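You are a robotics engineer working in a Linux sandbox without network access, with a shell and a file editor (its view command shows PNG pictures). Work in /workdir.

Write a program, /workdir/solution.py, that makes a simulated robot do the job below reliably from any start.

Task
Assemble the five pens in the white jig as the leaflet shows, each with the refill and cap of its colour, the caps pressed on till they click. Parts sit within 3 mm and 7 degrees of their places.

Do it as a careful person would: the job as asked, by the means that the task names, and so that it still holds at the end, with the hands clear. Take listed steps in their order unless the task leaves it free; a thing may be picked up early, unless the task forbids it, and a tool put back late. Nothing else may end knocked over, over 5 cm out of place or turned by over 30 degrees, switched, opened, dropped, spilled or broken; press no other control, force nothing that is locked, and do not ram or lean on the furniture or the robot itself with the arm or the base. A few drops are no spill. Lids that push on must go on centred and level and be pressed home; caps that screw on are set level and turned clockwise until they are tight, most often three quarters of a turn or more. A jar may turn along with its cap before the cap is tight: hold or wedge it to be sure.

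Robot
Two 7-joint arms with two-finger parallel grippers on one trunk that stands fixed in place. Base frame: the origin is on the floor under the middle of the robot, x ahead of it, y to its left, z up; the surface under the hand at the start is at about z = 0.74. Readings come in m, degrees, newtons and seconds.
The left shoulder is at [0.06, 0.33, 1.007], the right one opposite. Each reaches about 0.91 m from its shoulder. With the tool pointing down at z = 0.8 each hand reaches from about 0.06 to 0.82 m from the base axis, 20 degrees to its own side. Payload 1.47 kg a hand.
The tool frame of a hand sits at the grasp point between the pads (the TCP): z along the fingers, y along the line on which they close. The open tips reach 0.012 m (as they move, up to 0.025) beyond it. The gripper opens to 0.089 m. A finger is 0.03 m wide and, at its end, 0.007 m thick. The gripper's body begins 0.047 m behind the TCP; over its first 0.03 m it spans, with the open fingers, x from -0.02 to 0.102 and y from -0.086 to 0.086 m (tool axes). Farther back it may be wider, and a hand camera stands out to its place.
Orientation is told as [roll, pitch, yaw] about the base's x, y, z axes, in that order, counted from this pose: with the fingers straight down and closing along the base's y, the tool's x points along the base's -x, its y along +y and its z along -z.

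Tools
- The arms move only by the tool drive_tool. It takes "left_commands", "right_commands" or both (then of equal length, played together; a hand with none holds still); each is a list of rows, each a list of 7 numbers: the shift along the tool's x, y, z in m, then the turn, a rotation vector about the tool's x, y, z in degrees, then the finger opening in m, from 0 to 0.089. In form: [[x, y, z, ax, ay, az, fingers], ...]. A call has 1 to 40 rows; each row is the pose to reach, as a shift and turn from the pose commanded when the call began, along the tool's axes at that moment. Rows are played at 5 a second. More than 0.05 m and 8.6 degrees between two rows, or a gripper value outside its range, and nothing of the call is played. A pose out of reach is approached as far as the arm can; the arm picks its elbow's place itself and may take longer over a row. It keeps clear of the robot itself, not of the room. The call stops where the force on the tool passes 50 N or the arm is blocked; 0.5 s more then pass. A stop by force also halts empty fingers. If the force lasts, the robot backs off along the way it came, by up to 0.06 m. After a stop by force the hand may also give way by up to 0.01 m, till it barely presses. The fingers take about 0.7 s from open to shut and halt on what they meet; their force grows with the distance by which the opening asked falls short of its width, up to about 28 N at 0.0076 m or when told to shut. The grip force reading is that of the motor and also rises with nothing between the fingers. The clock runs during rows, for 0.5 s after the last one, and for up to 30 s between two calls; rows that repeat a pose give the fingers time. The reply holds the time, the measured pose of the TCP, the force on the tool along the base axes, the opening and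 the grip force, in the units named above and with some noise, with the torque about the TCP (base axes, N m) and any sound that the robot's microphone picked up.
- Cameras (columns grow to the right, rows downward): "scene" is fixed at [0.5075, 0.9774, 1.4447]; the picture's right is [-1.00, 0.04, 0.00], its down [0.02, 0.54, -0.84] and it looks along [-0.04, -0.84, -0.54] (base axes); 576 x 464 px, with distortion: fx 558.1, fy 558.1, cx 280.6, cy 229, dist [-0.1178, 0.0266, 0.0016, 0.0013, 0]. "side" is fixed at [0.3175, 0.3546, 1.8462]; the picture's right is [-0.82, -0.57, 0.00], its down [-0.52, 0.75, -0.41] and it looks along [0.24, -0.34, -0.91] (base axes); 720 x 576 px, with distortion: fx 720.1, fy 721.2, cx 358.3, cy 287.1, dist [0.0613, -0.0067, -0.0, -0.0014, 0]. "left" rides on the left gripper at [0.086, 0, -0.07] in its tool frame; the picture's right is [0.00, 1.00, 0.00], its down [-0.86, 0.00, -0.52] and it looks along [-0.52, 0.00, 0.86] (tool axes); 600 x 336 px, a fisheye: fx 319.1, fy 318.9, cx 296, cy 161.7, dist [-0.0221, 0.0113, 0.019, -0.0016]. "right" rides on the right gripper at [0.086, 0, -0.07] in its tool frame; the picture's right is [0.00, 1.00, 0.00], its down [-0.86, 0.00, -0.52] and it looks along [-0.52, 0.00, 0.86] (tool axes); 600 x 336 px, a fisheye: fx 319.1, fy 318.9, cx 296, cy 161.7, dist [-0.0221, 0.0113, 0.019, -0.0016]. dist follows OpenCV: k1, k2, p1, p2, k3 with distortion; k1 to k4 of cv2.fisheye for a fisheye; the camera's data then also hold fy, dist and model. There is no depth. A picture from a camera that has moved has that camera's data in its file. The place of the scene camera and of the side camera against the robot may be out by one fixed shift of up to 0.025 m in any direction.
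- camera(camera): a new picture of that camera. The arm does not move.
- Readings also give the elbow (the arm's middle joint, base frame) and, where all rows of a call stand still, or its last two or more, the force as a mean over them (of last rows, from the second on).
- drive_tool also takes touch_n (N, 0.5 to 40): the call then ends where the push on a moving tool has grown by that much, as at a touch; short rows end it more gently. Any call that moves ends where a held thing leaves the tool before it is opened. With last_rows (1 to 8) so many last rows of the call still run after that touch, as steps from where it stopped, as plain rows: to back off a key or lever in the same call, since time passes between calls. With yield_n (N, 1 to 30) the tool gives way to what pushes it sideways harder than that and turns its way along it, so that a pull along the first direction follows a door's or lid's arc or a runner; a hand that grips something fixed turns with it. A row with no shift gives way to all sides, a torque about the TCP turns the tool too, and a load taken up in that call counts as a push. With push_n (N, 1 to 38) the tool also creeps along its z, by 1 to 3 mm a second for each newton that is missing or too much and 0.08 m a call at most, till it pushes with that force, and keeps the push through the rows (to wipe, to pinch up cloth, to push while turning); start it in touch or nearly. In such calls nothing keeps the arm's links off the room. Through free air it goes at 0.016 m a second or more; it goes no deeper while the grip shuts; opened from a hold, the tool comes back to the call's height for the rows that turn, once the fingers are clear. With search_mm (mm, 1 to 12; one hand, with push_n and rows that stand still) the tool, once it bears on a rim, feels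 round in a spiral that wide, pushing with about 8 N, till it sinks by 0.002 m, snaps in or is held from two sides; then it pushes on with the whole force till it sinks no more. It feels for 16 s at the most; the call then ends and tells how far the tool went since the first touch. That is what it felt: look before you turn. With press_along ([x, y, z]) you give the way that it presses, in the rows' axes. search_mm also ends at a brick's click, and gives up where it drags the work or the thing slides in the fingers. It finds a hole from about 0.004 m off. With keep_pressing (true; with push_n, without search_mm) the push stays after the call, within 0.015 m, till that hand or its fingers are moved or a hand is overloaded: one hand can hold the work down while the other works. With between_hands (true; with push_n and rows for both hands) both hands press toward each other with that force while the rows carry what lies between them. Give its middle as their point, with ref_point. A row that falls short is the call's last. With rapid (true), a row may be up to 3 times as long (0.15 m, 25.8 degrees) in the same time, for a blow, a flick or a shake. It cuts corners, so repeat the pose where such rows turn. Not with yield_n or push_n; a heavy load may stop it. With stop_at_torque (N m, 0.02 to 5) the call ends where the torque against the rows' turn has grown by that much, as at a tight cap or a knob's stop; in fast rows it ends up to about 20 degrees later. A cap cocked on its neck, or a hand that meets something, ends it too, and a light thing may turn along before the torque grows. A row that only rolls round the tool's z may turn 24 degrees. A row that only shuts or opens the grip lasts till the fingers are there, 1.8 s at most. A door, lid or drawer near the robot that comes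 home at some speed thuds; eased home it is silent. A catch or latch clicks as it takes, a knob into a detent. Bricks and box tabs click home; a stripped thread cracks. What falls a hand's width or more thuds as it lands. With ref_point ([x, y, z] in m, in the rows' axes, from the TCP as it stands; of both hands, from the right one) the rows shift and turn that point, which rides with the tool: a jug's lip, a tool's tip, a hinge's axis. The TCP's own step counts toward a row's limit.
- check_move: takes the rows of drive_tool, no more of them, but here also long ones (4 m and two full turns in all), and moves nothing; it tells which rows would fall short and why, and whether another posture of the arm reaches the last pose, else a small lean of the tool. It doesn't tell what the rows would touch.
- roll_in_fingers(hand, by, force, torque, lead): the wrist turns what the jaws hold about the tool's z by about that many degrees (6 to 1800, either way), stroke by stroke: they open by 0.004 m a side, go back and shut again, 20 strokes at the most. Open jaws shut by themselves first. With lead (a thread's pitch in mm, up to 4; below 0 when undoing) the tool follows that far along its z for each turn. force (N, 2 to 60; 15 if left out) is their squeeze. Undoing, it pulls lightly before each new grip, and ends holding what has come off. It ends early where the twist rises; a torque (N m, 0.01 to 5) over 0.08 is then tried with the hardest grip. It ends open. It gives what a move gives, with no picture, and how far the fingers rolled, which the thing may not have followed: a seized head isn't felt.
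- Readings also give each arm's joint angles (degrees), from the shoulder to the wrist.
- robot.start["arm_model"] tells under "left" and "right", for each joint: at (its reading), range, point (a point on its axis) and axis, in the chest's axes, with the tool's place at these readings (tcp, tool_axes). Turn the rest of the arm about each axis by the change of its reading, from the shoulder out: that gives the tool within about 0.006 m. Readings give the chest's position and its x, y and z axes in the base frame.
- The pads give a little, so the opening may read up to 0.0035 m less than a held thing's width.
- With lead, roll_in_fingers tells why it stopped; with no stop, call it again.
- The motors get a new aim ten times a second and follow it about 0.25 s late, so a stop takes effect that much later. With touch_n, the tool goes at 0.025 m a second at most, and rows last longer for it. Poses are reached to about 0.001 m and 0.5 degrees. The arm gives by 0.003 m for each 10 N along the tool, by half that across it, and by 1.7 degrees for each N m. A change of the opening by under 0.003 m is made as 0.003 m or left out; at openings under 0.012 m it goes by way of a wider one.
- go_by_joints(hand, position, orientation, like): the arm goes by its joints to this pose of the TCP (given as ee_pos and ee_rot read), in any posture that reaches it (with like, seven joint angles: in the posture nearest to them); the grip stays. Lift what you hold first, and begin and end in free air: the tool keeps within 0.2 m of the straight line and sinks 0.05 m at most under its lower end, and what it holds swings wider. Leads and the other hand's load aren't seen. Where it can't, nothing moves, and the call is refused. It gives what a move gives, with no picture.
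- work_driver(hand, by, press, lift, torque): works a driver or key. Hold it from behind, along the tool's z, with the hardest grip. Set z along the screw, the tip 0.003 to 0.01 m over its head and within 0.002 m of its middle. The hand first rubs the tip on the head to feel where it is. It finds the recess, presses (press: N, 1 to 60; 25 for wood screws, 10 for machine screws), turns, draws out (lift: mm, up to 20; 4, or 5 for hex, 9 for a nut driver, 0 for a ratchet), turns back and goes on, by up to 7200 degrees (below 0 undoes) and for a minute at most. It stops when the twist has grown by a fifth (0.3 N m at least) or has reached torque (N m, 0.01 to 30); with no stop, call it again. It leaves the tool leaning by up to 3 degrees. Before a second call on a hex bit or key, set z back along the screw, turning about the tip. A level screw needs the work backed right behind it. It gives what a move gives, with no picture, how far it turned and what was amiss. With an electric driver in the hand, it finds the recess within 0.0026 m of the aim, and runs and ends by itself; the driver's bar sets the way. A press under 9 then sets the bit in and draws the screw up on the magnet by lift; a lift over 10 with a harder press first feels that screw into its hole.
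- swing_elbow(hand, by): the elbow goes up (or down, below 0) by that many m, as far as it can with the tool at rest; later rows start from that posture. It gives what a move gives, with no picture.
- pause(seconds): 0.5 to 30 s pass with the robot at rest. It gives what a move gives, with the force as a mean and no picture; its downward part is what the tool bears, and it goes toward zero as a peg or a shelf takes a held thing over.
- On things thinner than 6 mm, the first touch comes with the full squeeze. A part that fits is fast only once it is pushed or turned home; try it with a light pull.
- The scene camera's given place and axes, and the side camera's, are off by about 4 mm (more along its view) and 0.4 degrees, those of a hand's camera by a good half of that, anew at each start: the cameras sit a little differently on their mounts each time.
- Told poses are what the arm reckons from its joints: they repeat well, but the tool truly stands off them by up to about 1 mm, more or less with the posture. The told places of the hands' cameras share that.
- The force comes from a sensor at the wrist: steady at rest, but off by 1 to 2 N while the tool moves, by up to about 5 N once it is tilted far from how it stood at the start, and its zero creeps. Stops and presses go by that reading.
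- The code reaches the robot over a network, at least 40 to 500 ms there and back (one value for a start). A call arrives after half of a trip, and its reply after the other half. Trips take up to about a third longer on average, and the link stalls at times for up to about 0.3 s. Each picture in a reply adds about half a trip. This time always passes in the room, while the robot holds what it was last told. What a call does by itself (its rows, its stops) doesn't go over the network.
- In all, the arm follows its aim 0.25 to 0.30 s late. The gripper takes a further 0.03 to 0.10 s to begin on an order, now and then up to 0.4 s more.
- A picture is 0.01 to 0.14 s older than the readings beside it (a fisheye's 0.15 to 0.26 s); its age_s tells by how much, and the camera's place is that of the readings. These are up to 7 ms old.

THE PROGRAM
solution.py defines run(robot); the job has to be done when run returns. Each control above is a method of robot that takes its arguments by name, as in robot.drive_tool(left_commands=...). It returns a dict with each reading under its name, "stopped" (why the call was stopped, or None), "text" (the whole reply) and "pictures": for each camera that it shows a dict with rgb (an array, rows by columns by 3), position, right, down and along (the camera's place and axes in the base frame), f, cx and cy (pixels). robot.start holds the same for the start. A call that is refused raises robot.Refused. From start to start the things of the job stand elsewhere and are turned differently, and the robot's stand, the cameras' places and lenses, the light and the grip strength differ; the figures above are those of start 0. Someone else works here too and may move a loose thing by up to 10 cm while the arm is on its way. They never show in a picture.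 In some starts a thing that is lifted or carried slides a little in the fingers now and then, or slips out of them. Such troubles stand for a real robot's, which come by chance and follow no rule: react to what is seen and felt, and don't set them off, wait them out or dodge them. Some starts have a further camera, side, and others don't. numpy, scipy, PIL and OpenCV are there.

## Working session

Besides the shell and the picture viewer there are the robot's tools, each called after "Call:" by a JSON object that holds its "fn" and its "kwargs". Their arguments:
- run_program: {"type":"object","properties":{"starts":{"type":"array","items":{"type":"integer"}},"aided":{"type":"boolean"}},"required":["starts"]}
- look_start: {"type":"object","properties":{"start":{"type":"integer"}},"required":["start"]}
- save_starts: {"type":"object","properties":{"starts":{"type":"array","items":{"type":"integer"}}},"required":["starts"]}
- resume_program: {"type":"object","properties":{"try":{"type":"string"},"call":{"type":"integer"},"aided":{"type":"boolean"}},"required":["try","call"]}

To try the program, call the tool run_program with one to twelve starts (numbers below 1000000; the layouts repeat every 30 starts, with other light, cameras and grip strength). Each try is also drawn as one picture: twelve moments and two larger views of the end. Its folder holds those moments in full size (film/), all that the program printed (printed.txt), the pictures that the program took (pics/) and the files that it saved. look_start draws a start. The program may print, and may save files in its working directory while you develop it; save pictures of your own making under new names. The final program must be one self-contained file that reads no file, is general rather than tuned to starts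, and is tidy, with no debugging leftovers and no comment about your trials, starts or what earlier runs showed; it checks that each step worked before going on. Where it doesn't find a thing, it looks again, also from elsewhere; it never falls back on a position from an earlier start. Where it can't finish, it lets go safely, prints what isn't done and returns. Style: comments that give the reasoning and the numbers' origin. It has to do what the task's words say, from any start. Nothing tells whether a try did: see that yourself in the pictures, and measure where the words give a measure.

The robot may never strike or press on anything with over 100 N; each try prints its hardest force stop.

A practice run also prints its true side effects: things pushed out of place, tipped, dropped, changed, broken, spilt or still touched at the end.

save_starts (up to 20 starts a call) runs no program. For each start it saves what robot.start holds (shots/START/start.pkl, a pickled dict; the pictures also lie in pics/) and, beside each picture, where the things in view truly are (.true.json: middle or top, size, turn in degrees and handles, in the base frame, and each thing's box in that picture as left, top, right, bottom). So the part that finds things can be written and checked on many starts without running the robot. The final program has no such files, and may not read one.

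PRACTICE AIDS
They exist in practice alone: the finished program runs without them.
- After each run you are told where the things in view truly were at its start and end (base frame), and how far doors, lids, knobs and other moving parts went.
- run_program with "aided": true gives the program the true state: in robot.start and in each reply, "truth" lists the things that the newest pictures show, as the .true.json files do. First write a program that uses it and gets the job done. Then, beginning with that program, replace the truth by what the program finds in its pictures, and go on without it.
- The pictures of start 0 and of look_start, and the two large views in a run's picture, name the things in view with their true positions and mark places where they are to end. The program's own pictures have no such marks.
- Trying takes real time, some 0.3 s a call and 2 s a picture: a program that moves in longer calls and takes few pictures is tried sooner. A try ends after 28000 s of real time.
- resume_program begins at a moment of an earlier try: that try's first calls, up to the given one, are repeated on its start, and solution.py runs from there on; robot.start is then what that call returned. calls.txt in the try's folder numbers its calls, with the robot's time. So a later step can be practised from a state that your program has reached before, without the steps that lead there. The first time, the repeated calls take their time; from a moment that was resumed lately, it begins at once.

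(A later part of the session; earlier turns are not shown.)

```bash
cd /workdir && cat src/h_work.py
```

```text
# ---------------------------------------------------------------- the work
TRIES = 16                          # picks and searches for one part


class Assembly(Planner):
    """The steps of the job."""

    def __init__(self, robot):
        super().__init__(robot)
        self.hold = None            # of the part that a hand has at present

    # ---- picking

    def sight(self, view, part):
        """Measure a part that is about to be gripped."""
        modes = part.swaying(0.5 * MM, 1.5 * MM) if part.state == STORED else part.sliding(1.5 * MM)
        if part.locate([view], modes, self.things()) < SEEN:
            raise Trouble(f"{part} is not where it was")

    def grasp(self, part, plan):
        """Shut the fingers on a part as planned."""
        if plan.hand is None:
            raise Trouble(f"no hand can get at {part}")
        hand, kind = self.use(plan.hand), part.kind
        pose = plan.hold.taking(part, plan.take)
        above = pose.position[2] + max(part.foot[2], part.top[2]) + (15 if part.upright else 30) * MM - lowest(pose)
        hand.travel(pose.at_height(above), opening=kind.width + plan.gap)
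        view = hand.look()
        if part.state == STORED:
            part.rack.follow([view], self.things(without=part.rack))
        self.sight(view, part)
        # If the rack was moved, a neighbour may stand in the part's place.
        if np.sum(view.lookup(view.likeness(part.tint), part.face(view, self.things())) - 0.25) < 0:
            raise Trouble(f"something else is in the place of {part}")
        pose, aim = plan.hold.taking(part, plan.take), part.at(plan.hold.station)
        hand.go(pose.at_height(above))
        hand.follow([pose], 5 * MM, touch_n=4)
        if hand.position[2] > pose.position[2] + max(2.5 * MM, part.bulge * 2 / 3):     # too high to hold it
            raise Trouble(f"the fingers met something above {part}")
        # Things may have been moved meanwhile, so the fingers shut only on what is seen between them.
        if part.upright:
            self.sight(hand.look(), part)
        if np.linalg.norm(part.at(plan.hold.station) - aim) > 3 * MM:
            raise Trouble(f"{part} has moved")
        hand.grip(0)
        # A cap's clip adds 3 mm where a pad meets it.
        if not -2 * MM < hand.opening - kind.width < (4.5 if kind is CAP else 2) * MM:
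            hand.grip(kind.width + plan.gap)
            raise Trouble(f"the fingers missed {part}")
        flat = [1, 0, 1]            # the pads centre it
        self.hold = Hold(flat * (hand.axes.T @ (part.foot - hand.position)), unit(flat * (hand.axes.T @ part.axis)),
                         plan.hold.station)

    def shove(self, part, stroke):
        """Feel down with the shut fingertips, and draw them along at that height."""
        hand, first, last, sink = stroke
        self.use(hand).travel(first.at(first.position + HOVER * UP), opening=0)
        hand.follow([first.at(first.position - 4 * MM * UP)], 2 * MM, touch_n=3)
        if hand.position[2] > first.position[2] + 5 * MM:
            raise Trouble(f"the fingers met something near {part}")
        height = hand.position[2] - sink
        hand.follow([first.at_height(height), last.at_height(height)], 5 * MM, touch_n=10)
        part.vain.append(part.middle)
        part.foot, part.state, part.misses = hand.position, LOST, part.misses + 1

    def put_down(self, hand):
        """Lay what the hand holds on free table, as flat as may be, with its foot away from the robot."""
        part, hold = hand.held, self.hold
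        solids = solids_of(self.things()).values()
        place = max((self.jig.at(x, y, TABLE) for x in (OPEN_TABLE, -0.2) for y in (0, 0.04, -0.04, 0.08, -0.08)),
                    key=lambda place: min(0.1, *(solid.distance(place[None])[0] for solid in solids)))
        if part.kind in (RING, CAP) and abs(hold.lean) < STEEP:         # these can stand
            pitch, yaw = -hold.lean, 0
        else:
            lying = 90 if hold.lean > -SLANT / 2 else -90
            pitch, yaw = np.clip(lying - hold.lean, -SLANT, SLANT), self.jig.yaw + 90 + lying
        pose = Pose(place, pitch, hand.bearing(place) - 180 + wrap(yaw - hand.bearing(place) + 180))
        laid = part.placed(pose.axes @ hold.foot, pose.axes @ hold.axis)        # counted from the TCP
        below = min(min(laid.foot[2], laid.top[2]) - laid.bulge, lowest(pose.at_height(0)))
        pose = pose.at(level(place - laid.middle, TABLE - below))
        hand.travel(pose.at(pose.position + HOVER * UP), OVERHEAD)
        hand.follow([pose.at(pose.position - MM * UP)], 3 * MM, touch_n=3)
        hand.grip(part.kind.width + GAP)
        part.foot, part.state = place, LOST

    # ---- setting

    def sight_held(self, hand, view, doubt):
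        """Measure how the part lies in the fingers now.

        One camera cannot tell every motion from every other. But a part slides
        downward, by its weight, and a bump turns it about where it is gripped.
        """
        part, hold = hand.held, self.hold
        part.foot, part.axis = hand.position + hand.axes @ hold.foot, hand.axes @ hold.axis
        side, length = hand.axes[:, 1], part.kind.length
        ahead = np.cross(side, part.axis)
        swing = np.radians(4 if doubt else 1) * ahead
        aside = (0.8 if doubt else 0.4) * MM * side
        modes = [(6 * MM * UP, 6 * MM * UP), (-hold.station * swing, (length - hold.station) * swing),
                 (0.5 * MM * ahead, 0.5 * MM * ahead), (aside, aside), (0.005 * length * side, 0 * UP)]
        if part.locate([view], modes, ()) < SEEN:
            raise Trouble(f"{part} is not seen in the fingers")
        self.hold = hold._replace(foot=hand.axes.T @ (part.foot - hand.position), axis=hand.axes.T @ part.axis)

    def way_in(self, part, hole):
        """The way of the part's foot, from above what it has to pass down to where it is let go."""
        kind = part.kind
        if kind is BARREL:
            return [level(hole, JIG_TOP + 10 * MM), level(hole, kind.freed)]
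        neck = self.in_pen(BARREL, part.pen).top
        if kind is REFILL:
            return [neck + 10 * MM * UP, level(neck, kind.freed)]
        # Ring and cap first catch the leaning refill's top, then draw it to the barrel's axis.
        catch = level(0.8 * self.in_pen(REFILL, part.pen).top + 0.2 * neck, REFILL_TOP)
        return [catch + 10 * MM * UP, catch - 6 * MM * UP, neck + 8 * MM * UP, level(neck, kind.freed)]

    def lower(self, hand, yaw, stray):
        """Carry the held part to its pen and lower it into its place. Returns the hole's middle."""
        part = hand.held
        kind, hole = part.kind, self.jig.hole(part.pen)
        # The way leads in front of the jig, not over the pens.
        start, end = ((point - self.jig.middle) @ turn(self.jig.yaw)[:, 1] for point in (hand.position, hole))
        via = [self.hold.carrying(self.jig.at(-0.1, y, self.skyline()), yaw)
               for y in (np.clip(start, -0.12, 0.12), end)]
        hover = self.hold.carrying(level(hole, kind.entry + HOVER), yaw)
        hand.travel(hover, via[0].position[2], via)
        for attempt in range(7):
            view = hand.look()
            self.sight_held(hand, view, stray or attempt > 0)
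            hole, _ = self.sight_pen(view, part.pen, [part])
            # After two misses the aim itself is in doubt, so the tries go round it.
            aside = turn(100 * attempt)[:, 0] * (0.4 * attempt * MM if attempt > 1 else 0)
            poses = [self.hold.carrying(foot + aside, yaw) for foot in self.way_in(part, hole)]
            hand.go(poses[0])
            hand.follow(poses[1:], 3 * MM, touch_n=4)
            if (hand.position + hand.axes @ self.hold.foot)[2] < kind.caught:
                return hole
            hand.rise(poses[0].position[2], 10 * MM)
            hand.go(self.hold.carrying(level(hole, kind.entry + HOVER), yaw))
        raise Trouble(f"{part} does not go into its place")

    def press(self, hand, pose, limit):
        """Push down in steps of about 2 N till the click or this force; then take the load off.

        Each step also takes back how far the arm has given way to the side.
        """
        def step(down):
            hand.drive([hand.row(pose.at_height(hand.position[2] - down))] * 2)

        zero, start, clicks = hand.load, hand.position[2], self.link.clicks
        for _ in range(25):
            step(2 * MM)
            if self.link.clicks > clicks or hand.load - zero > limit or start - hand.position[2] > 8 * MM:
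                break
        for _ in range(6):
            if hand.load - zero < 2:
                break
            step(-min(0.6 * (hand.load - zero), 6) * MM)

    def set_held(self, hand, yaw, stray):
        """Put the held part in its place, press a cap on if the hold is firm enough, and let go."""
        part, clicks = hand.held, self.link.clicks
        kind = part.kind
        hole = self.lower(hand, yaw, stray)
        upright = self.hold.carrying(hole, yaw)
        if kind is CAP and self.hold.lean < STEEP and self.link.clicks == clicks:
            self.press(hand, upright, 30)
        if kind in (RING, CAP):     # these leave the pen as they were led
            hand.follow([upright.at_height(hand.position[2])])
        hand.grip(kind.width + GAP)
        part.foot, part.axis, part.state = level(hole, kind.seated), UP, LOST
        hand.rise(max(part.top[2], kind.entry, hand.position[2] - FINGERTIP) + 15 * MM + FINGERTIP)
        self.confirm(hand, part)

    def confirm(self, hand, part):
        """Look whether the part and those below it sit in their places."""
        view_point = level(self.seat(part), max(part.top[2], part.kind.entry) + 15 * MM)
        if abs(hand.pose.pitch) > STEEP or np.linalg.norm(hand.position - view_point) > 2 * FINGERTIP:
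            hand.travel(self.over(hand, view_point), opening=part.kind.width + GAP)
        part.state, part.clip = SET, self.jig.yaw
        view = hand.look()
        if not (self.sight_lean([view], part) if part.kind is CAP else self.sight_pen(view, part.pen)[1]):
            raise Trouble(f"{part} is not seen in its place")

    def push(self, part, limit):
        """Press on the top of a standing part with the shut fingertips."""
        hand, clicks = self.nearest(part.top), self.link.clicks
        pose = self.over(hand, part.top)
        hand.travel(pose.at(pose.position + 12 * MM * UP), opening=0)
        hand.follow([pose.at(pose.position - 4 * MM * UP)], 2 * MM, touch_n=3)
        if self.link.clicks == clicks:
            self.press(hand, pose, limit)
        hand.rise(pose.position[2] + 15 * MM, 10 * MM)

    def twist(self, cap):
        """Take a finished pen by its cap, stand it upright and turn its clip the right way."""
        plan = self.plan(cap)
        self.grasp(cap, plan)
        foot, hand = level(cap.at(PIVOT - cap.foot[2]), cap.foot[2]), plan.hand
        try:
            hand.follow([self.hold.carrying(foot, yaw) for yaw in np.linspace(plan.take, plan.put, 5)], touch_n=20)
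        finally:
            hand.grip(CAP.width + GAP)
        cap.foot, cap.axis, cap.clip = foot, UP, cap.clip + hand.yaw - plan.take

    # ---- one part, and all of them

    def advance(self, part):
        """Do what brings the part nearer to its seat from where it is."""
        kind, seat = part.kind, self.seat(part)
        if part.state == LOOSE and part.upright and np.linalg.norm((part.top - seat)[:2]) < 10 * MM:
            if abs(part.foot[2] - kind.seated) < 3.5 * MM:              # it fell into its place
                return self.confirm(self.nearest(seat), part)
            if kind is REFILL and part.foot[2] < kind.caught and part.misses < 3:       # it hangs in the barrel
                self.push(part, 4)
                part.state = LOST
                return None
        stray, plan = part.state == LOOSE, self.plan(part)
        if stray and plan.cost > 60:            # more than laying it down anew, plus a pad within 2 mm of something
            # Where one way has not freed the part, the other gets its turn.
            for way in (self.pushing, self.rolling)[::1 if part.misses % 2 else -1]:
                stroke = way(part)
                if stroke:
                    return self.shove(part, stroke)
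        self.grasp(part, plan)
        plan.hand.held, part.state = part, HELD
        return self.put_down(plan.hand) if plan.put is None else self.set_held(plan.hand, plan.put, stray)

    def let_go(self):
        """Put down what a hand still holds."""
        for hand in self.hands:
            if hand.held:
                try:
                    self.put_down(hand)
                except Trouble as trouble:
                    print(f"Letting go: {trouble}.")
                    hand.grip(hand.opening + GAP)

    def install(self, part):
        """Bring a part to its seat from wherever it is or falls. Returns whether that worked."""
        clicks = self.link.clicks
        for _ in range(TRIES):
            try:
                if part.state == LOST and not self.seek(part):
                    print(f"Searched everywhere for {part}.")
                    return False
                self.advance(part)
                if part.state == SET and part.kind is CAP and self.link.clicks == clicks:
                    self.push(part, 28)
                    if self.link.clicks == clicks:
                        raise Trouble(f"{part} did not click")
                if part.state == SET:
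                    return True
            except Trouble as trouble:
                print(f"Trying again: {trouble}.")
                part.vain += [part.middle] * (part.state == LOOSE)
                self.let_go()
                part.state, part.misses = LOST, part.misses + 1
        return False

    def true_up(self, cap):
        """A pen can spin and lean in its hole. Bring its cap well within the allowed 7 degrees and 3 mm."""
        for share in np.linspace(0.5, 0.8, TRIES):      # the rest is left for the error of measurement
            try:
                self.sight_cap(cap)
                aside = np.linalg.norm((cap.middle - self.seat(cap))[:2])
                if abs(wrap(cap.clip - self.jig.yaw)) < 7 * share and aside < 3 * MM * share:
                    return True
                self.twist(cap)
            except Trouble as trouble:
                print(f"Trying again: {trouble}.")
                cap.misses += 1
        return False

    def work(self):
        """Do the job, kind by kind as the leaflet shows. Returns what is not done."""
        for hand in self.hands:
            hand.park()
        for hand in self.racks:
            self.survey(hand)
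        undone = {}
        for kind in KINDS:
            for part in self.parts:
                if part.kind is kind and part.pen not in undone and not self.install(part):
                    undone[part.pen] = f"{part} is not in its place"
        for pen in range(PENS):
            if pen not in undone and not self.true_up(self.in_pen(CAP, pen)):
                undone[pen] = f"pen {pen + 1} does not stand true"
        return list(undone.values())


def run(robot):
    job = Assembly(robot)
    try:
        undone = job.work()
    except Trouble as trouble:
        undone = [str(trouble)]
    for hand in job.hands:
        try:
            hand.park()
        except Trouble as trouble:
            undone.append(f"the {hand.name} hand is not parked, as {trouble}")
    print("Not done: " + "; ".join(undone) + "." if undone else "All five pens are assembled.")
```

```bash
cd /workdir && cat src/f_cell.py src/d_stray.py
```

```text
# ---------------------------------------------------------------- finding things
CLOSE = 55 * MM                     # with the TCP this far above a part, the camera still takes in all of it


class Cell:
    """The work place and what is known of it."""

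    def __init__(self, robot):
        self.link = Link(robot)
        self.left, self.right = self.hands = Hand(self.link, "left"), Hand(self.link, "right")
        self.racks = {self.right: Rack((RING, CAP), TABLE + 14 * MM),
                      self.left: Rack((BARREL, REFILL), TABLE + 36 * MM)}
        self.parts = [part for rack in self.racks.values() for part in rack.parts]
        self.jig = self.leaflet = None

    def things(self, without=None):
        """All whose place is known, but for one rack and what stands in it."""
        racks = [rack for rack in self.racks.values() if rack.found and rack is not without]
        return [self.jig, *racks, *(part for rack in racks for part in rack.stored),
                *(part for part in self.parts if part.state in (LOOSE, SET))]

    def obstacles(self, point, part=None):
        """The solids near a point, but for the part to be gripped and what stands in line with the point."""
        def counts(solid):
            if isinstance(solid, Cylinder) and solid.axis[2] > UPRIGHT:
                if np.linalg.norm((solid.foot + (solid.low + solid.high) / 2 * solid.axis - point)[:2]) < 8 * MM:
                    return False
            return solid.distance(level(point, TABLE)[None])[0] < 0.2

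        # The leaflet leans back by 30 degrees. Its ends are not known, but no part lies under it.
        edge = self.jig.at(max(self.leaflet, self.jig.behind(point) + 0.02), 0, TABLE)
        leaflet = Cylinder(edge, turn(self.jig.yaw) @ [-0.866, 0, 0.5], -1, 0, 1)
        return [leaflet, *filter(counts, solids_of(thing for thing in self.things() if thing is not part).values())]

    def in_pen(self, kind, pen):
        return next((part for part in self.parts if (part.state, part.kind, part.pen) == (SET, kind, pen)), None)

    def seat(self, part):
        return level(self.jig.hole(part.pen), part.kind.seated)

    def use(self, hand):
        """Only one hand is over the work at a time."""
        for other in self.hands:
            if other is not hand:
                other.park()
        return hand

    def nearest(self, point):
        """The hand at work, unless the other one is clearly nearer."""
        return self.use(min(self.hands, key=lambda hand: np.linalg.norm(point - hand.shoulder) + 0.02 * hand.parked))

    # ---- at the start

    def search(self, hand, find, places, what):
        """Look down on the table from one place after the other until find(view) gives something."""
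        for place in places:
            pose = self.use(hand).facing(np.array(place), -10)
            hand.travel(pose._replace(yaw=min(pose.yaw, 0)), OVERHEAD, opening=WIDE)
            found = find(hand.look())
            if found:
                return found
        raise Trouble(f"{what} is nowhere to be seen")

    def calibrate(self, hand, twist):
        """Find the jig, then the camera's true place on the hand from views of it all round.

        Returns the colours of the dots.
        """
        places = [(x, hand.side * y, 1.02) for x in (0.53, 0.62, 0.43) for y in (0.04, -0.08, 0.16)]
        jig = self.search(hand, Jig.find, places, "the jig")
        inward = unit(level(hand.shoulder - jig.middle, 0))
        low = hand.facing(level(jig.middle, 0.92) + 0.02 * inward, twist).position
        # Turns on the spot show the tool's axis; height and lean tell shift from tilt.
        poses = [hand.facing(low, twist - swing) for swing in (0, 45, 90)]
        poses += [hand.facing(low + 0.09 * UP + 0.03 * inward, twist - 20),
                  hand.facing(low - 0.03 * UP, twist, -25), hand.facing(low - 0.03 * UP, twist)]
        views = []
        for pose in poses:
            hand.go(pose)
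            views.append(hand.look())
        # The told mount is a few mm out, so the jig is first fitted to each view by itself.
        seen = [jig.moved(*fit(lambda values: (jig.moved(*values).outlines(view), ()), [4 * MM, 4 * MM, 1])[0])
                for view in views]
        mount, jig = self.adjust(views, seen)

        def trace(values):
            moved = jig.moved(*values[6:])
            return [line for view in views for line in moved.outlines(view.mounted(mount + values[:6]))], ()

        values, support = fit(trace, [2 * MM] * 3 + [0.3] * 3 + [2 * MM] * 2 + [0.5], search=False)
        if support < 0.7:
            raise Trouble(f"the {hand.name} camera's views of the jig do not agree")
        hand.mount, jig = mount + values[:6], jig.moved(*values[6:])
        self.jig = self.jig or jig
        hand.offset = hand.offset + self.jig.middle - jig.middle
        self.leaflet = jig.find_leaflet(views[3].mounted(hand.mount))
        view = views[0].mounted(hand.mount)
        white = np.array([jig.dot(pen) + PITCH / 2 * LEFT for pen in range(1, PENS)])
        hand.gain = view.gain = 150 / np.median(view.lookup(view.raw, view.project(white)), axis=0)
        return view.colours(view.project(jig.spots()[PENS:]))

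    @staticmethod
    def adjust(views, seen):
        """The mount and the one jig that explain where the jig appeared in each view."""
        def misfit(values):
            points = seen[0].moved(*values[6:]).spots()
            return np.concatenate([(view.mounted(values[:6]).project(points) - view.project(jig.spots())).ravel()
                                   for view, jig in zip(views, seen)] + [values / spread])

        spread = np.array([3 * MM] * 3 + [0.3] * 3 + [5 * MM] * 2 + [1])
        values = least_squares(misfit, np.zeros(9), x_scale=spread, loss="soft_l1").x
        return values[:6], seen[0].moved(*values[6:])

    def find_rack(self, hand, twist=-10):
        """Search for this hand's rack, at its last known place first. Returns a close view of it."""
        rack = self.racks[hand]
        things = self.things(without=rack)
        places = [(x, hand.side * y, 1.04) for y in (0.22, 0.34, 0.10) for x in (0.43, 0.55, 0.33)]
        if rack.found:
            places.insert(0, level(rack.middle - 0.1 * AHEAD, 1.04))
        self.search(hand, lambda view: rack.find(view, things), places, rack.name)
        for _ in range(3):
            # Seen from aside of the rows, the parts do not hide each other.
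            middle, yaw = rack.middle, min(rack.yaw - 35, hand.bearing(rack.middle)) + twist
            hand.go(hand.within_reach(Pose(level(middle, 0.96) - 0.02 * turn(yaw)[:, 0], 0, yaw)))
            view = hand.look()
            found = rack.follow([view], things, ANY_SLOT) or rack.find(view, things)
            if found and np.linalg.norm(rack.middle - middle) < PITCH / 2:
                return view
        raise Trouble(f"{rack.name} is lost again")

    def read_colours(self, rack, view, dots):
        """Give each barrel, refill and cap the pen whose dot has its colour."""
        for kind in rack.kinds:
            if kind is RING:
                continue
            parts = [part for part in rack.parts if part.kind is kind]
            paints = [view.colours(part.face(view, self.things())) for part in parts]
            unlike = np.array([np.linalg.norm(chroma(np.median(paint, axis=0)) - chroma(dots), axis=1)
                               if len(paint) > 3 else np.ones(PENS) for paint in paints])
            pens = linear_sum_assignment(unlike)[1]
            # Four clear colours also settle the fifth.
            if np.sum(unlike[range(PENS), pens] < np.sort(unlike)[:, 1]) < PENS - 1:
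                raise Trouble(f"the colours of the {kind.name}s are unclear")
            for part, pen in zip(parts, pens):
                colour = chroma(dots[pen])
                part.pen, part.tint = pen, unit(colour) if np.linalg.norm(colour) > 0.15 else DARK

    def survey(self, hand):
        """Calibrate a hand and get to know its rack; from other sides if that fails."""
        for twist in (-8, -25, -45):
            try:
                dots = self.calibrate(hand, twist)
                return self.read_colours(self.racks[hand], self.find_rack(hand, twist), dots)
            except Trouble as trouble:
                print(f"Looking again: {trouble}.")
        raise Trouble(f"the {hand.name} hand cannot make out the kit")

    # ---- during the work

    def look_down(self, hand, place, height, twist):
        """A view of a place, with the open hand over it at this height or as low as there is room."""
        solids = self.obstacles(place)
        poses = (hand.facing(level(place, height + lift), twist) for lift in np.arange(0, 0.3, 5 * MM))
        hand.travel(next(pose for pose in poses if room(pose, WIDE, solids).min() > 12 * MM), opening=WIDE)
        return hand.look()

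    def orbit(self, place, height):
        """Views from four sides, by turning the hand on the spot."""
        hand, twists = self.nearest(place), [-20, -110, -200, -290]
        return [self.look_down(hand, place, height, twist)
                for twist in (twists[::-1] if hand.yaw - hand.bearing(place) < -150 else twists)]

    def close_views(self, part):
        return self.orbit(part.middle, max(part.foot[2], part.top[2]) + CLOSE)

    def sightings(self, part):
        """Copies of a part wherever it is seen: first where it last was, then all round the jig."""
        others = [self.jig.at(x, y) for x in (-0.16, 0.02) for y in (0, 0.2, -0.2)]
        for place in [part.foot, *sorted(others, key=lambda other: np.linalg.norm(other - part.foot))]:
            views = self.orbit(place, OVERHEAD)
            for hand, rack in self.racks.items():
                near = np.linalg.norm((rack.middle - place)[:2]) < ROLL
                if near and not rack.follow(views, self.things(without=rack), ANY_SLOT):
                    self.find_rack(hand)
            likely = [part.placed(foot) for foot in (part.rack.home(part), self.seat(part))]
            for guess in find_strays(part, views, self.things(), place, likely, SEEN / 2)[:2]:
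                yield from find_strays(part, self.close_views(guess), self.things(), guess.middle, likely, SEEN)[:1]

    def seek(self, part):
        """Find a part whose place is in doubt. Returns whether that worked."""
        best = None
        for found in self.sightings(part):
            # What has been tried twice in vain may be an illusion, and counts only if nothing else shows.
            if sum(np.linalg.norm(found.middle - place) < 10 * MM for place in part.vain) < 2:
                best = found
                break
            best = best or found
        else:
            part.vain = []
        if best:
            at_home = best.upright and np.linalg.norm(best.top - part.placed(part.rack.home(part)).top) < 5 * MM
            part.foot, part.axis, part.state = best.foot, best.axis, STORED if at_home else LOOSE
        return best is not None

    def jig_shift(self, view, things):
        """How far the jig appears from its place in a view; the arm's reckoning varies with its posture."""
        filled = [pen for pen in range(PENS) if self.in_pen(BARREL, pen)]
        values, support = fit(lambda values: (self.jig.moved(*values, 0).outlines(view, filled), things), [MM, MM])
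        return np.append(values, 0) * (support > SEEN)

    def sight_pen(self, view, pen, held=()):
        """Measure the hole of an open pen and what stands in it. Returns the hole's middle and whether all was seen."""
        things = [*self.things(), *held]
        hole = self.jig.hole(pen) + self.jig_shift(view, things)
        barrel, refill, ring = (self.in_pen(kind, pen) for kind in (BARREL, REFILL, RING))
        supports = []
        if barrel:                  # it rocks in its hole
            top, barrel.foot = barrel.top, level(hole, BARREL.seated)
            if ring:                # it hides most of the barrel, and rides on it with 1 mm of play
                supports.append(ring.locate([view], shifting(1.5 * MM), things))
                barrel.axis = unit(ring.foot - barrel.foot)
                barrel.locate([view], barrel.swaying(0.5 * MM, 0.7 * MM), things)
            else:
                barrel.axis = unit(top - barrel.foot)
                supports.append(barrel.locate([view], barrel.swaying(0.7 * MM, 1.5 * MM), things))
        if refill:                  # it leans on the neck
            refill.foot, refill.axis = barrel.at(REFILL.seated - BARREL.seated), barrel.axis
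            supports.append(refill.locate([view], refill.swaying(0.7 * MM, 3 * MM), things))
        return hole, min(supports, default=1) > SEEN

    def sight_lean(self, views, cap):
        """Measure the lean of a capped pen against the jig's dots. Returns whether the cap was seen."""
        for view in views:
            view.eye = view.eye - self.jig_shift(view, self.things())
        cap.foot, cap.axis = self.seat(cap), UP
        modes = [[np.radians(1) * (end[2] - PIVOT) * way for end in (cap.foot, cap.top)] for way in (AHEAD, LEFT)]
        return cap.locate(views, modes, self.things()) > SEEN

    def look_from(self, hand, part, side):
        """A close view of a standing part, with the camera at this heading from it."""
        def amiss(twist):
            pose = hand.facing(part.top + CLOSE * UP, twist)
            return abs(wrap(heading(pose.position + pose.axes @ CAMERA - part.top) - side))

        twist = min(range(-180 - WINDING, WINDING - 180, 2), key=amiss)
        return self.look_down(hand, part.middle, part.top[2] + CLOSE, twist)

    def sight_cap(self, cap):
        """Measure a cap on its pen: the clip from its own side, the lean from there and from across."""
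        hand, side = self.nearest(cap.top), cap.clip
        for _ in range(16):
            view = self.look_from(hand, cap, side)
            clip = cap.find_clip(view) if self.sight_lean([view], cap) else None
            if clip is not None and abs(wrap(clip - side)) < 12:
                if self.sight_lean([view, self.look_from(hand, cap, side + 60)], cap):
                    cap.clip = cap.find_clip(view) or clip
                    return
            side = side + 35 if clip is None else clip
        raise Trouble(f"the clip of {cap} is not seen")


# ---------------------------------------------------------------- a part that has fallen
VOXEL = 2.5 * MM                    # under half the refill's width
ROLL = 0.17                         # a search covers this much to each side


def colour_cloud(views, likes, things, around):
    """A grid of cells over the table, high where the views agree that the sought colour is there."""
    corner = level(around - ROLL, TABLE + VOXEL / 2)
    shape = (int(2 * ROLL / VOXEL),) * 2 + (int(0.17 / VOXEL),)
    cells = corner + VOXEL * np.indices(shape, np.float32).reshape(3, -1).T
    votes = np.array([view.lookup(like, view.project(cells)) for view, like in zip(views, likes)])
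    index = np.flatnonzero((votes > 0.5).sum(axis=0) >= 2)
    for solid in solids_of(things).values():
        index = index[solid.distance(cells[index]) > MM]
    seen = np.array([view.sees(cells[index], things) for view in views])
    pro, contra = (votes[:, index] * seen).sum(axis=0), ((1 - votes[:, index]) * seen).sum(axis=0)
    cloud = np.zeros(len(cells))
    # One view alone tells no depth, and a free view of bare table outweighs two in favour.
    cloud[index] = ramp(pro - 2 * contra, 1, 3)
    return corner, cloud.reshape(shape)


def cloud_guesses(part, corner, cloud, count):
    """The best few copies of the part that lie with their coloured section in the cloud."""
    low, high, radius, _ = part.kind.sections[0]
    along = np.linspace(low - high, high - low, 40) / 2
    angles = 2.4 * np.arange(40)    # a spiral under the surface; the ring is hollow
    ring = radius - 1.5 * MM if part.kind is RING else radius / 2
    random = np.random.default_rng(0)

    def best(middles, axes):
        first, second = across(axes)
        points = middles[:, None] + np.stack([along, ring * np.cos(angles), ring * np.sin(angles)], axis=1) @ \
            np.stack([axes, first, second], axis=1)
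        cells = np.round((points - corner) / VOXEL).astype(int)
        inside = ((cells >= 0) & (cells < cloud.shape)).all(axis=-1)
        score = (cloud[tuple(np.moveaxis(cells * inside[..., None], -1, 0))] * inside).sum(axis=1)
        # Views from above leave the cloud too tall; the part is at its bottom.
        row = (score * (1 - 4 * (middles[:, 2] - TABLE))).argmax()
        return middles[row], axes[row]

    for _ in range(count):
        cells = np.argwhere(cloud > 0)
        if len(cells) < 8:
            return
        starts = corner + VOXEL * random.choice(cells, 30000)
        middle, axis = best(starts + random.normal(size=starts.shape) * 2 * MM, unit(random.normal(size=starts.shape)))
        for width in (1.0, 0.4, 0.2):
            shifts, swings = width * random.normal(size=(2, 3000, 3))
            middle, axis = best(middle + 4 * MM * shifts, unit(axis + 0.15 * swings))
        guess = part.placed(middle - (low + high) / 2 * axis, axis)
        yield guess
        used = Cylinder(guess.foot, axis, low, high, radius).distance(corner + VOXEL * cells) < 2 * VOXEL
        cloud[tuple(cells[used].T)] = 0


def glitter(part, views, things):
    """How much the place of the part's chrome end stands out from the ground just beyond it."""
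    low, high, radius, _ = part.kind.sections[-1]
    outward = 1 if low > 0 else -1
    contrasts = []
    for view in views:
        _, side, _ = part.facing(view)
        lengths, offsets = np.meshgrid(np.linspace(low, high, 8)[2:][::outward] - (outward < 0) * (high - low) / 3.5,
                                       np.linspace(-0.7, 0.7, 5) * radius)
        points = part.at(lengths.ravel()) + np.outer(offsets.ravel(), side)
        seen = view.sees(points, things)
        if seen.mean() > 0.7:
            grey = view.colours(view.project(points[seen])).min(axis=1)
            contrasts.append(np.ptp(grey) / (grey.mean() + 25))
    return np.mean(contrasts) if contrasts else 0.0


def dimness(part, views, things):
    """The part's brightness as a share of the ground's beside it: on its worse side, in the best view."""
    shares = [1.0]
    for view in views:
        sides = [Edges([side], things) for side in part.outlines(view)[:2]]
        if all(len(side.pixels) >= 8 for side in sides):
            inner, outer = ([np.median(view.colours(side.pixels + reach * side.normals).mean(axis=1))
                             for side in sides] for reach in (-2, 3))
            shares.append(np.divide(inner, outer).max())
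    return min(shares)


def reversed_part(part):
    """The part end for end, with its coloured section in the same place."""
    low, high = part.kind.sections[0][:2]
    return part.placed(part.at(low + high), -part.axis)


def rested(part, things):
    """The ways in which a part like this one stands or lies level on the block or table beneath it."""
    kind, middle = part.kind, part.middle
    ground = max([TABLE] + [solid.middle[2] for solid in solids_of(things).values() if isinstance(solid, Block)
                            and solid.middle[2] < middle[2] and solid.distance(level(middle, TABLE)[None]) < 0])
    axis = unit(level(part.axis, 0))
    standing = part.placed(level(middle, ground))
    lying = part.placed(level(middle, ground + kind.width / 2) - kind.length / 2 * axis, axis)
    return [standing, lying] if kind in (RING, CAP) else [standing if part.axis[2] > 0.7 else lying]


def find_strays(part, views, things, around, likely, least):
    """Copies of the part where these views show it with at least this merit, the best first.

    likely are copies at places that may hide most of it.
    """
    likes = [view.likeness(part.tint) for view in views]

    def fitted(guess, modes, handicap=0.0):
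        """Fit a guess coarsely, then finely. Its merit is the shares of its outline and of its colour that show."""
        guess.locate(views, modes, things, least=0)
        support = guess.locate(views, 0.4 * np.array(modes), things, least=0)
        faces = [view.lookup(like, guess.face(view, things)) for view, like in zip(views, likes)]
        well_seen = sum(len(face) >= 8 for face in faces) >= 2
        # On its worse side black has under 0.6 of the ground's brightness, a shadow along a wall over 0.7.
        if part.tint is DARK and not guess.upright and dimness(guess, views, things) > 0.62:
            handicap += 0.3
        return support * np.concatenate(faces).mean() - handicap if well_seen else 0.0, guess

    def best_way(guess):
        """Views from above tell height least well; so resting level is the first thought."""
        ways = [fitted(flat, flat.sliding(2.5 * MM) + [(5 * MM * flat.axis,) * 2] * (not flat.upright))
                for flat in rested(guess, things)]
        return max(*ways, fitted(guess, guess.swaying(3 * MM, 3 * MM, 5 * MM), 0.1), key=lambda way: way[0])

    known = solids_of(thing for thing in things if isinstance(thing, Part) and thing.kind is not REFILL).values()
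    found = [fitted(guess, guess.swaying(MM, 2 * MM, MM)) for guess in likely]
    for guess in cloud_guesses(part, *colour_cloud(views, likes, things, around), 4):
        if part.kind is RING:       # its ends are alike
            merit, stray = best_way(guess if guess.axis[2] > 0 else reversed_part(guess))
        else:
            ways = [best_way(way) for way in (reversed_part(guess), guess)]
            by_chrome = part.kind is not BARREL     # its brass neck tells its ends apart
            merit, stray = max(ways, key=lambda way: way[0] + by_chrome * glitter(way[1], views, things))
        if all(solid.distance(stray.middle[None]) > 0 for solid in known):  # else the fit has slid onto another part
            found.append((merit, stray))
            if merit > 0.8:
                break
    return [stray for merit, stray in sorted(found, key=lambda way: -way[0]) if merit > least]
```

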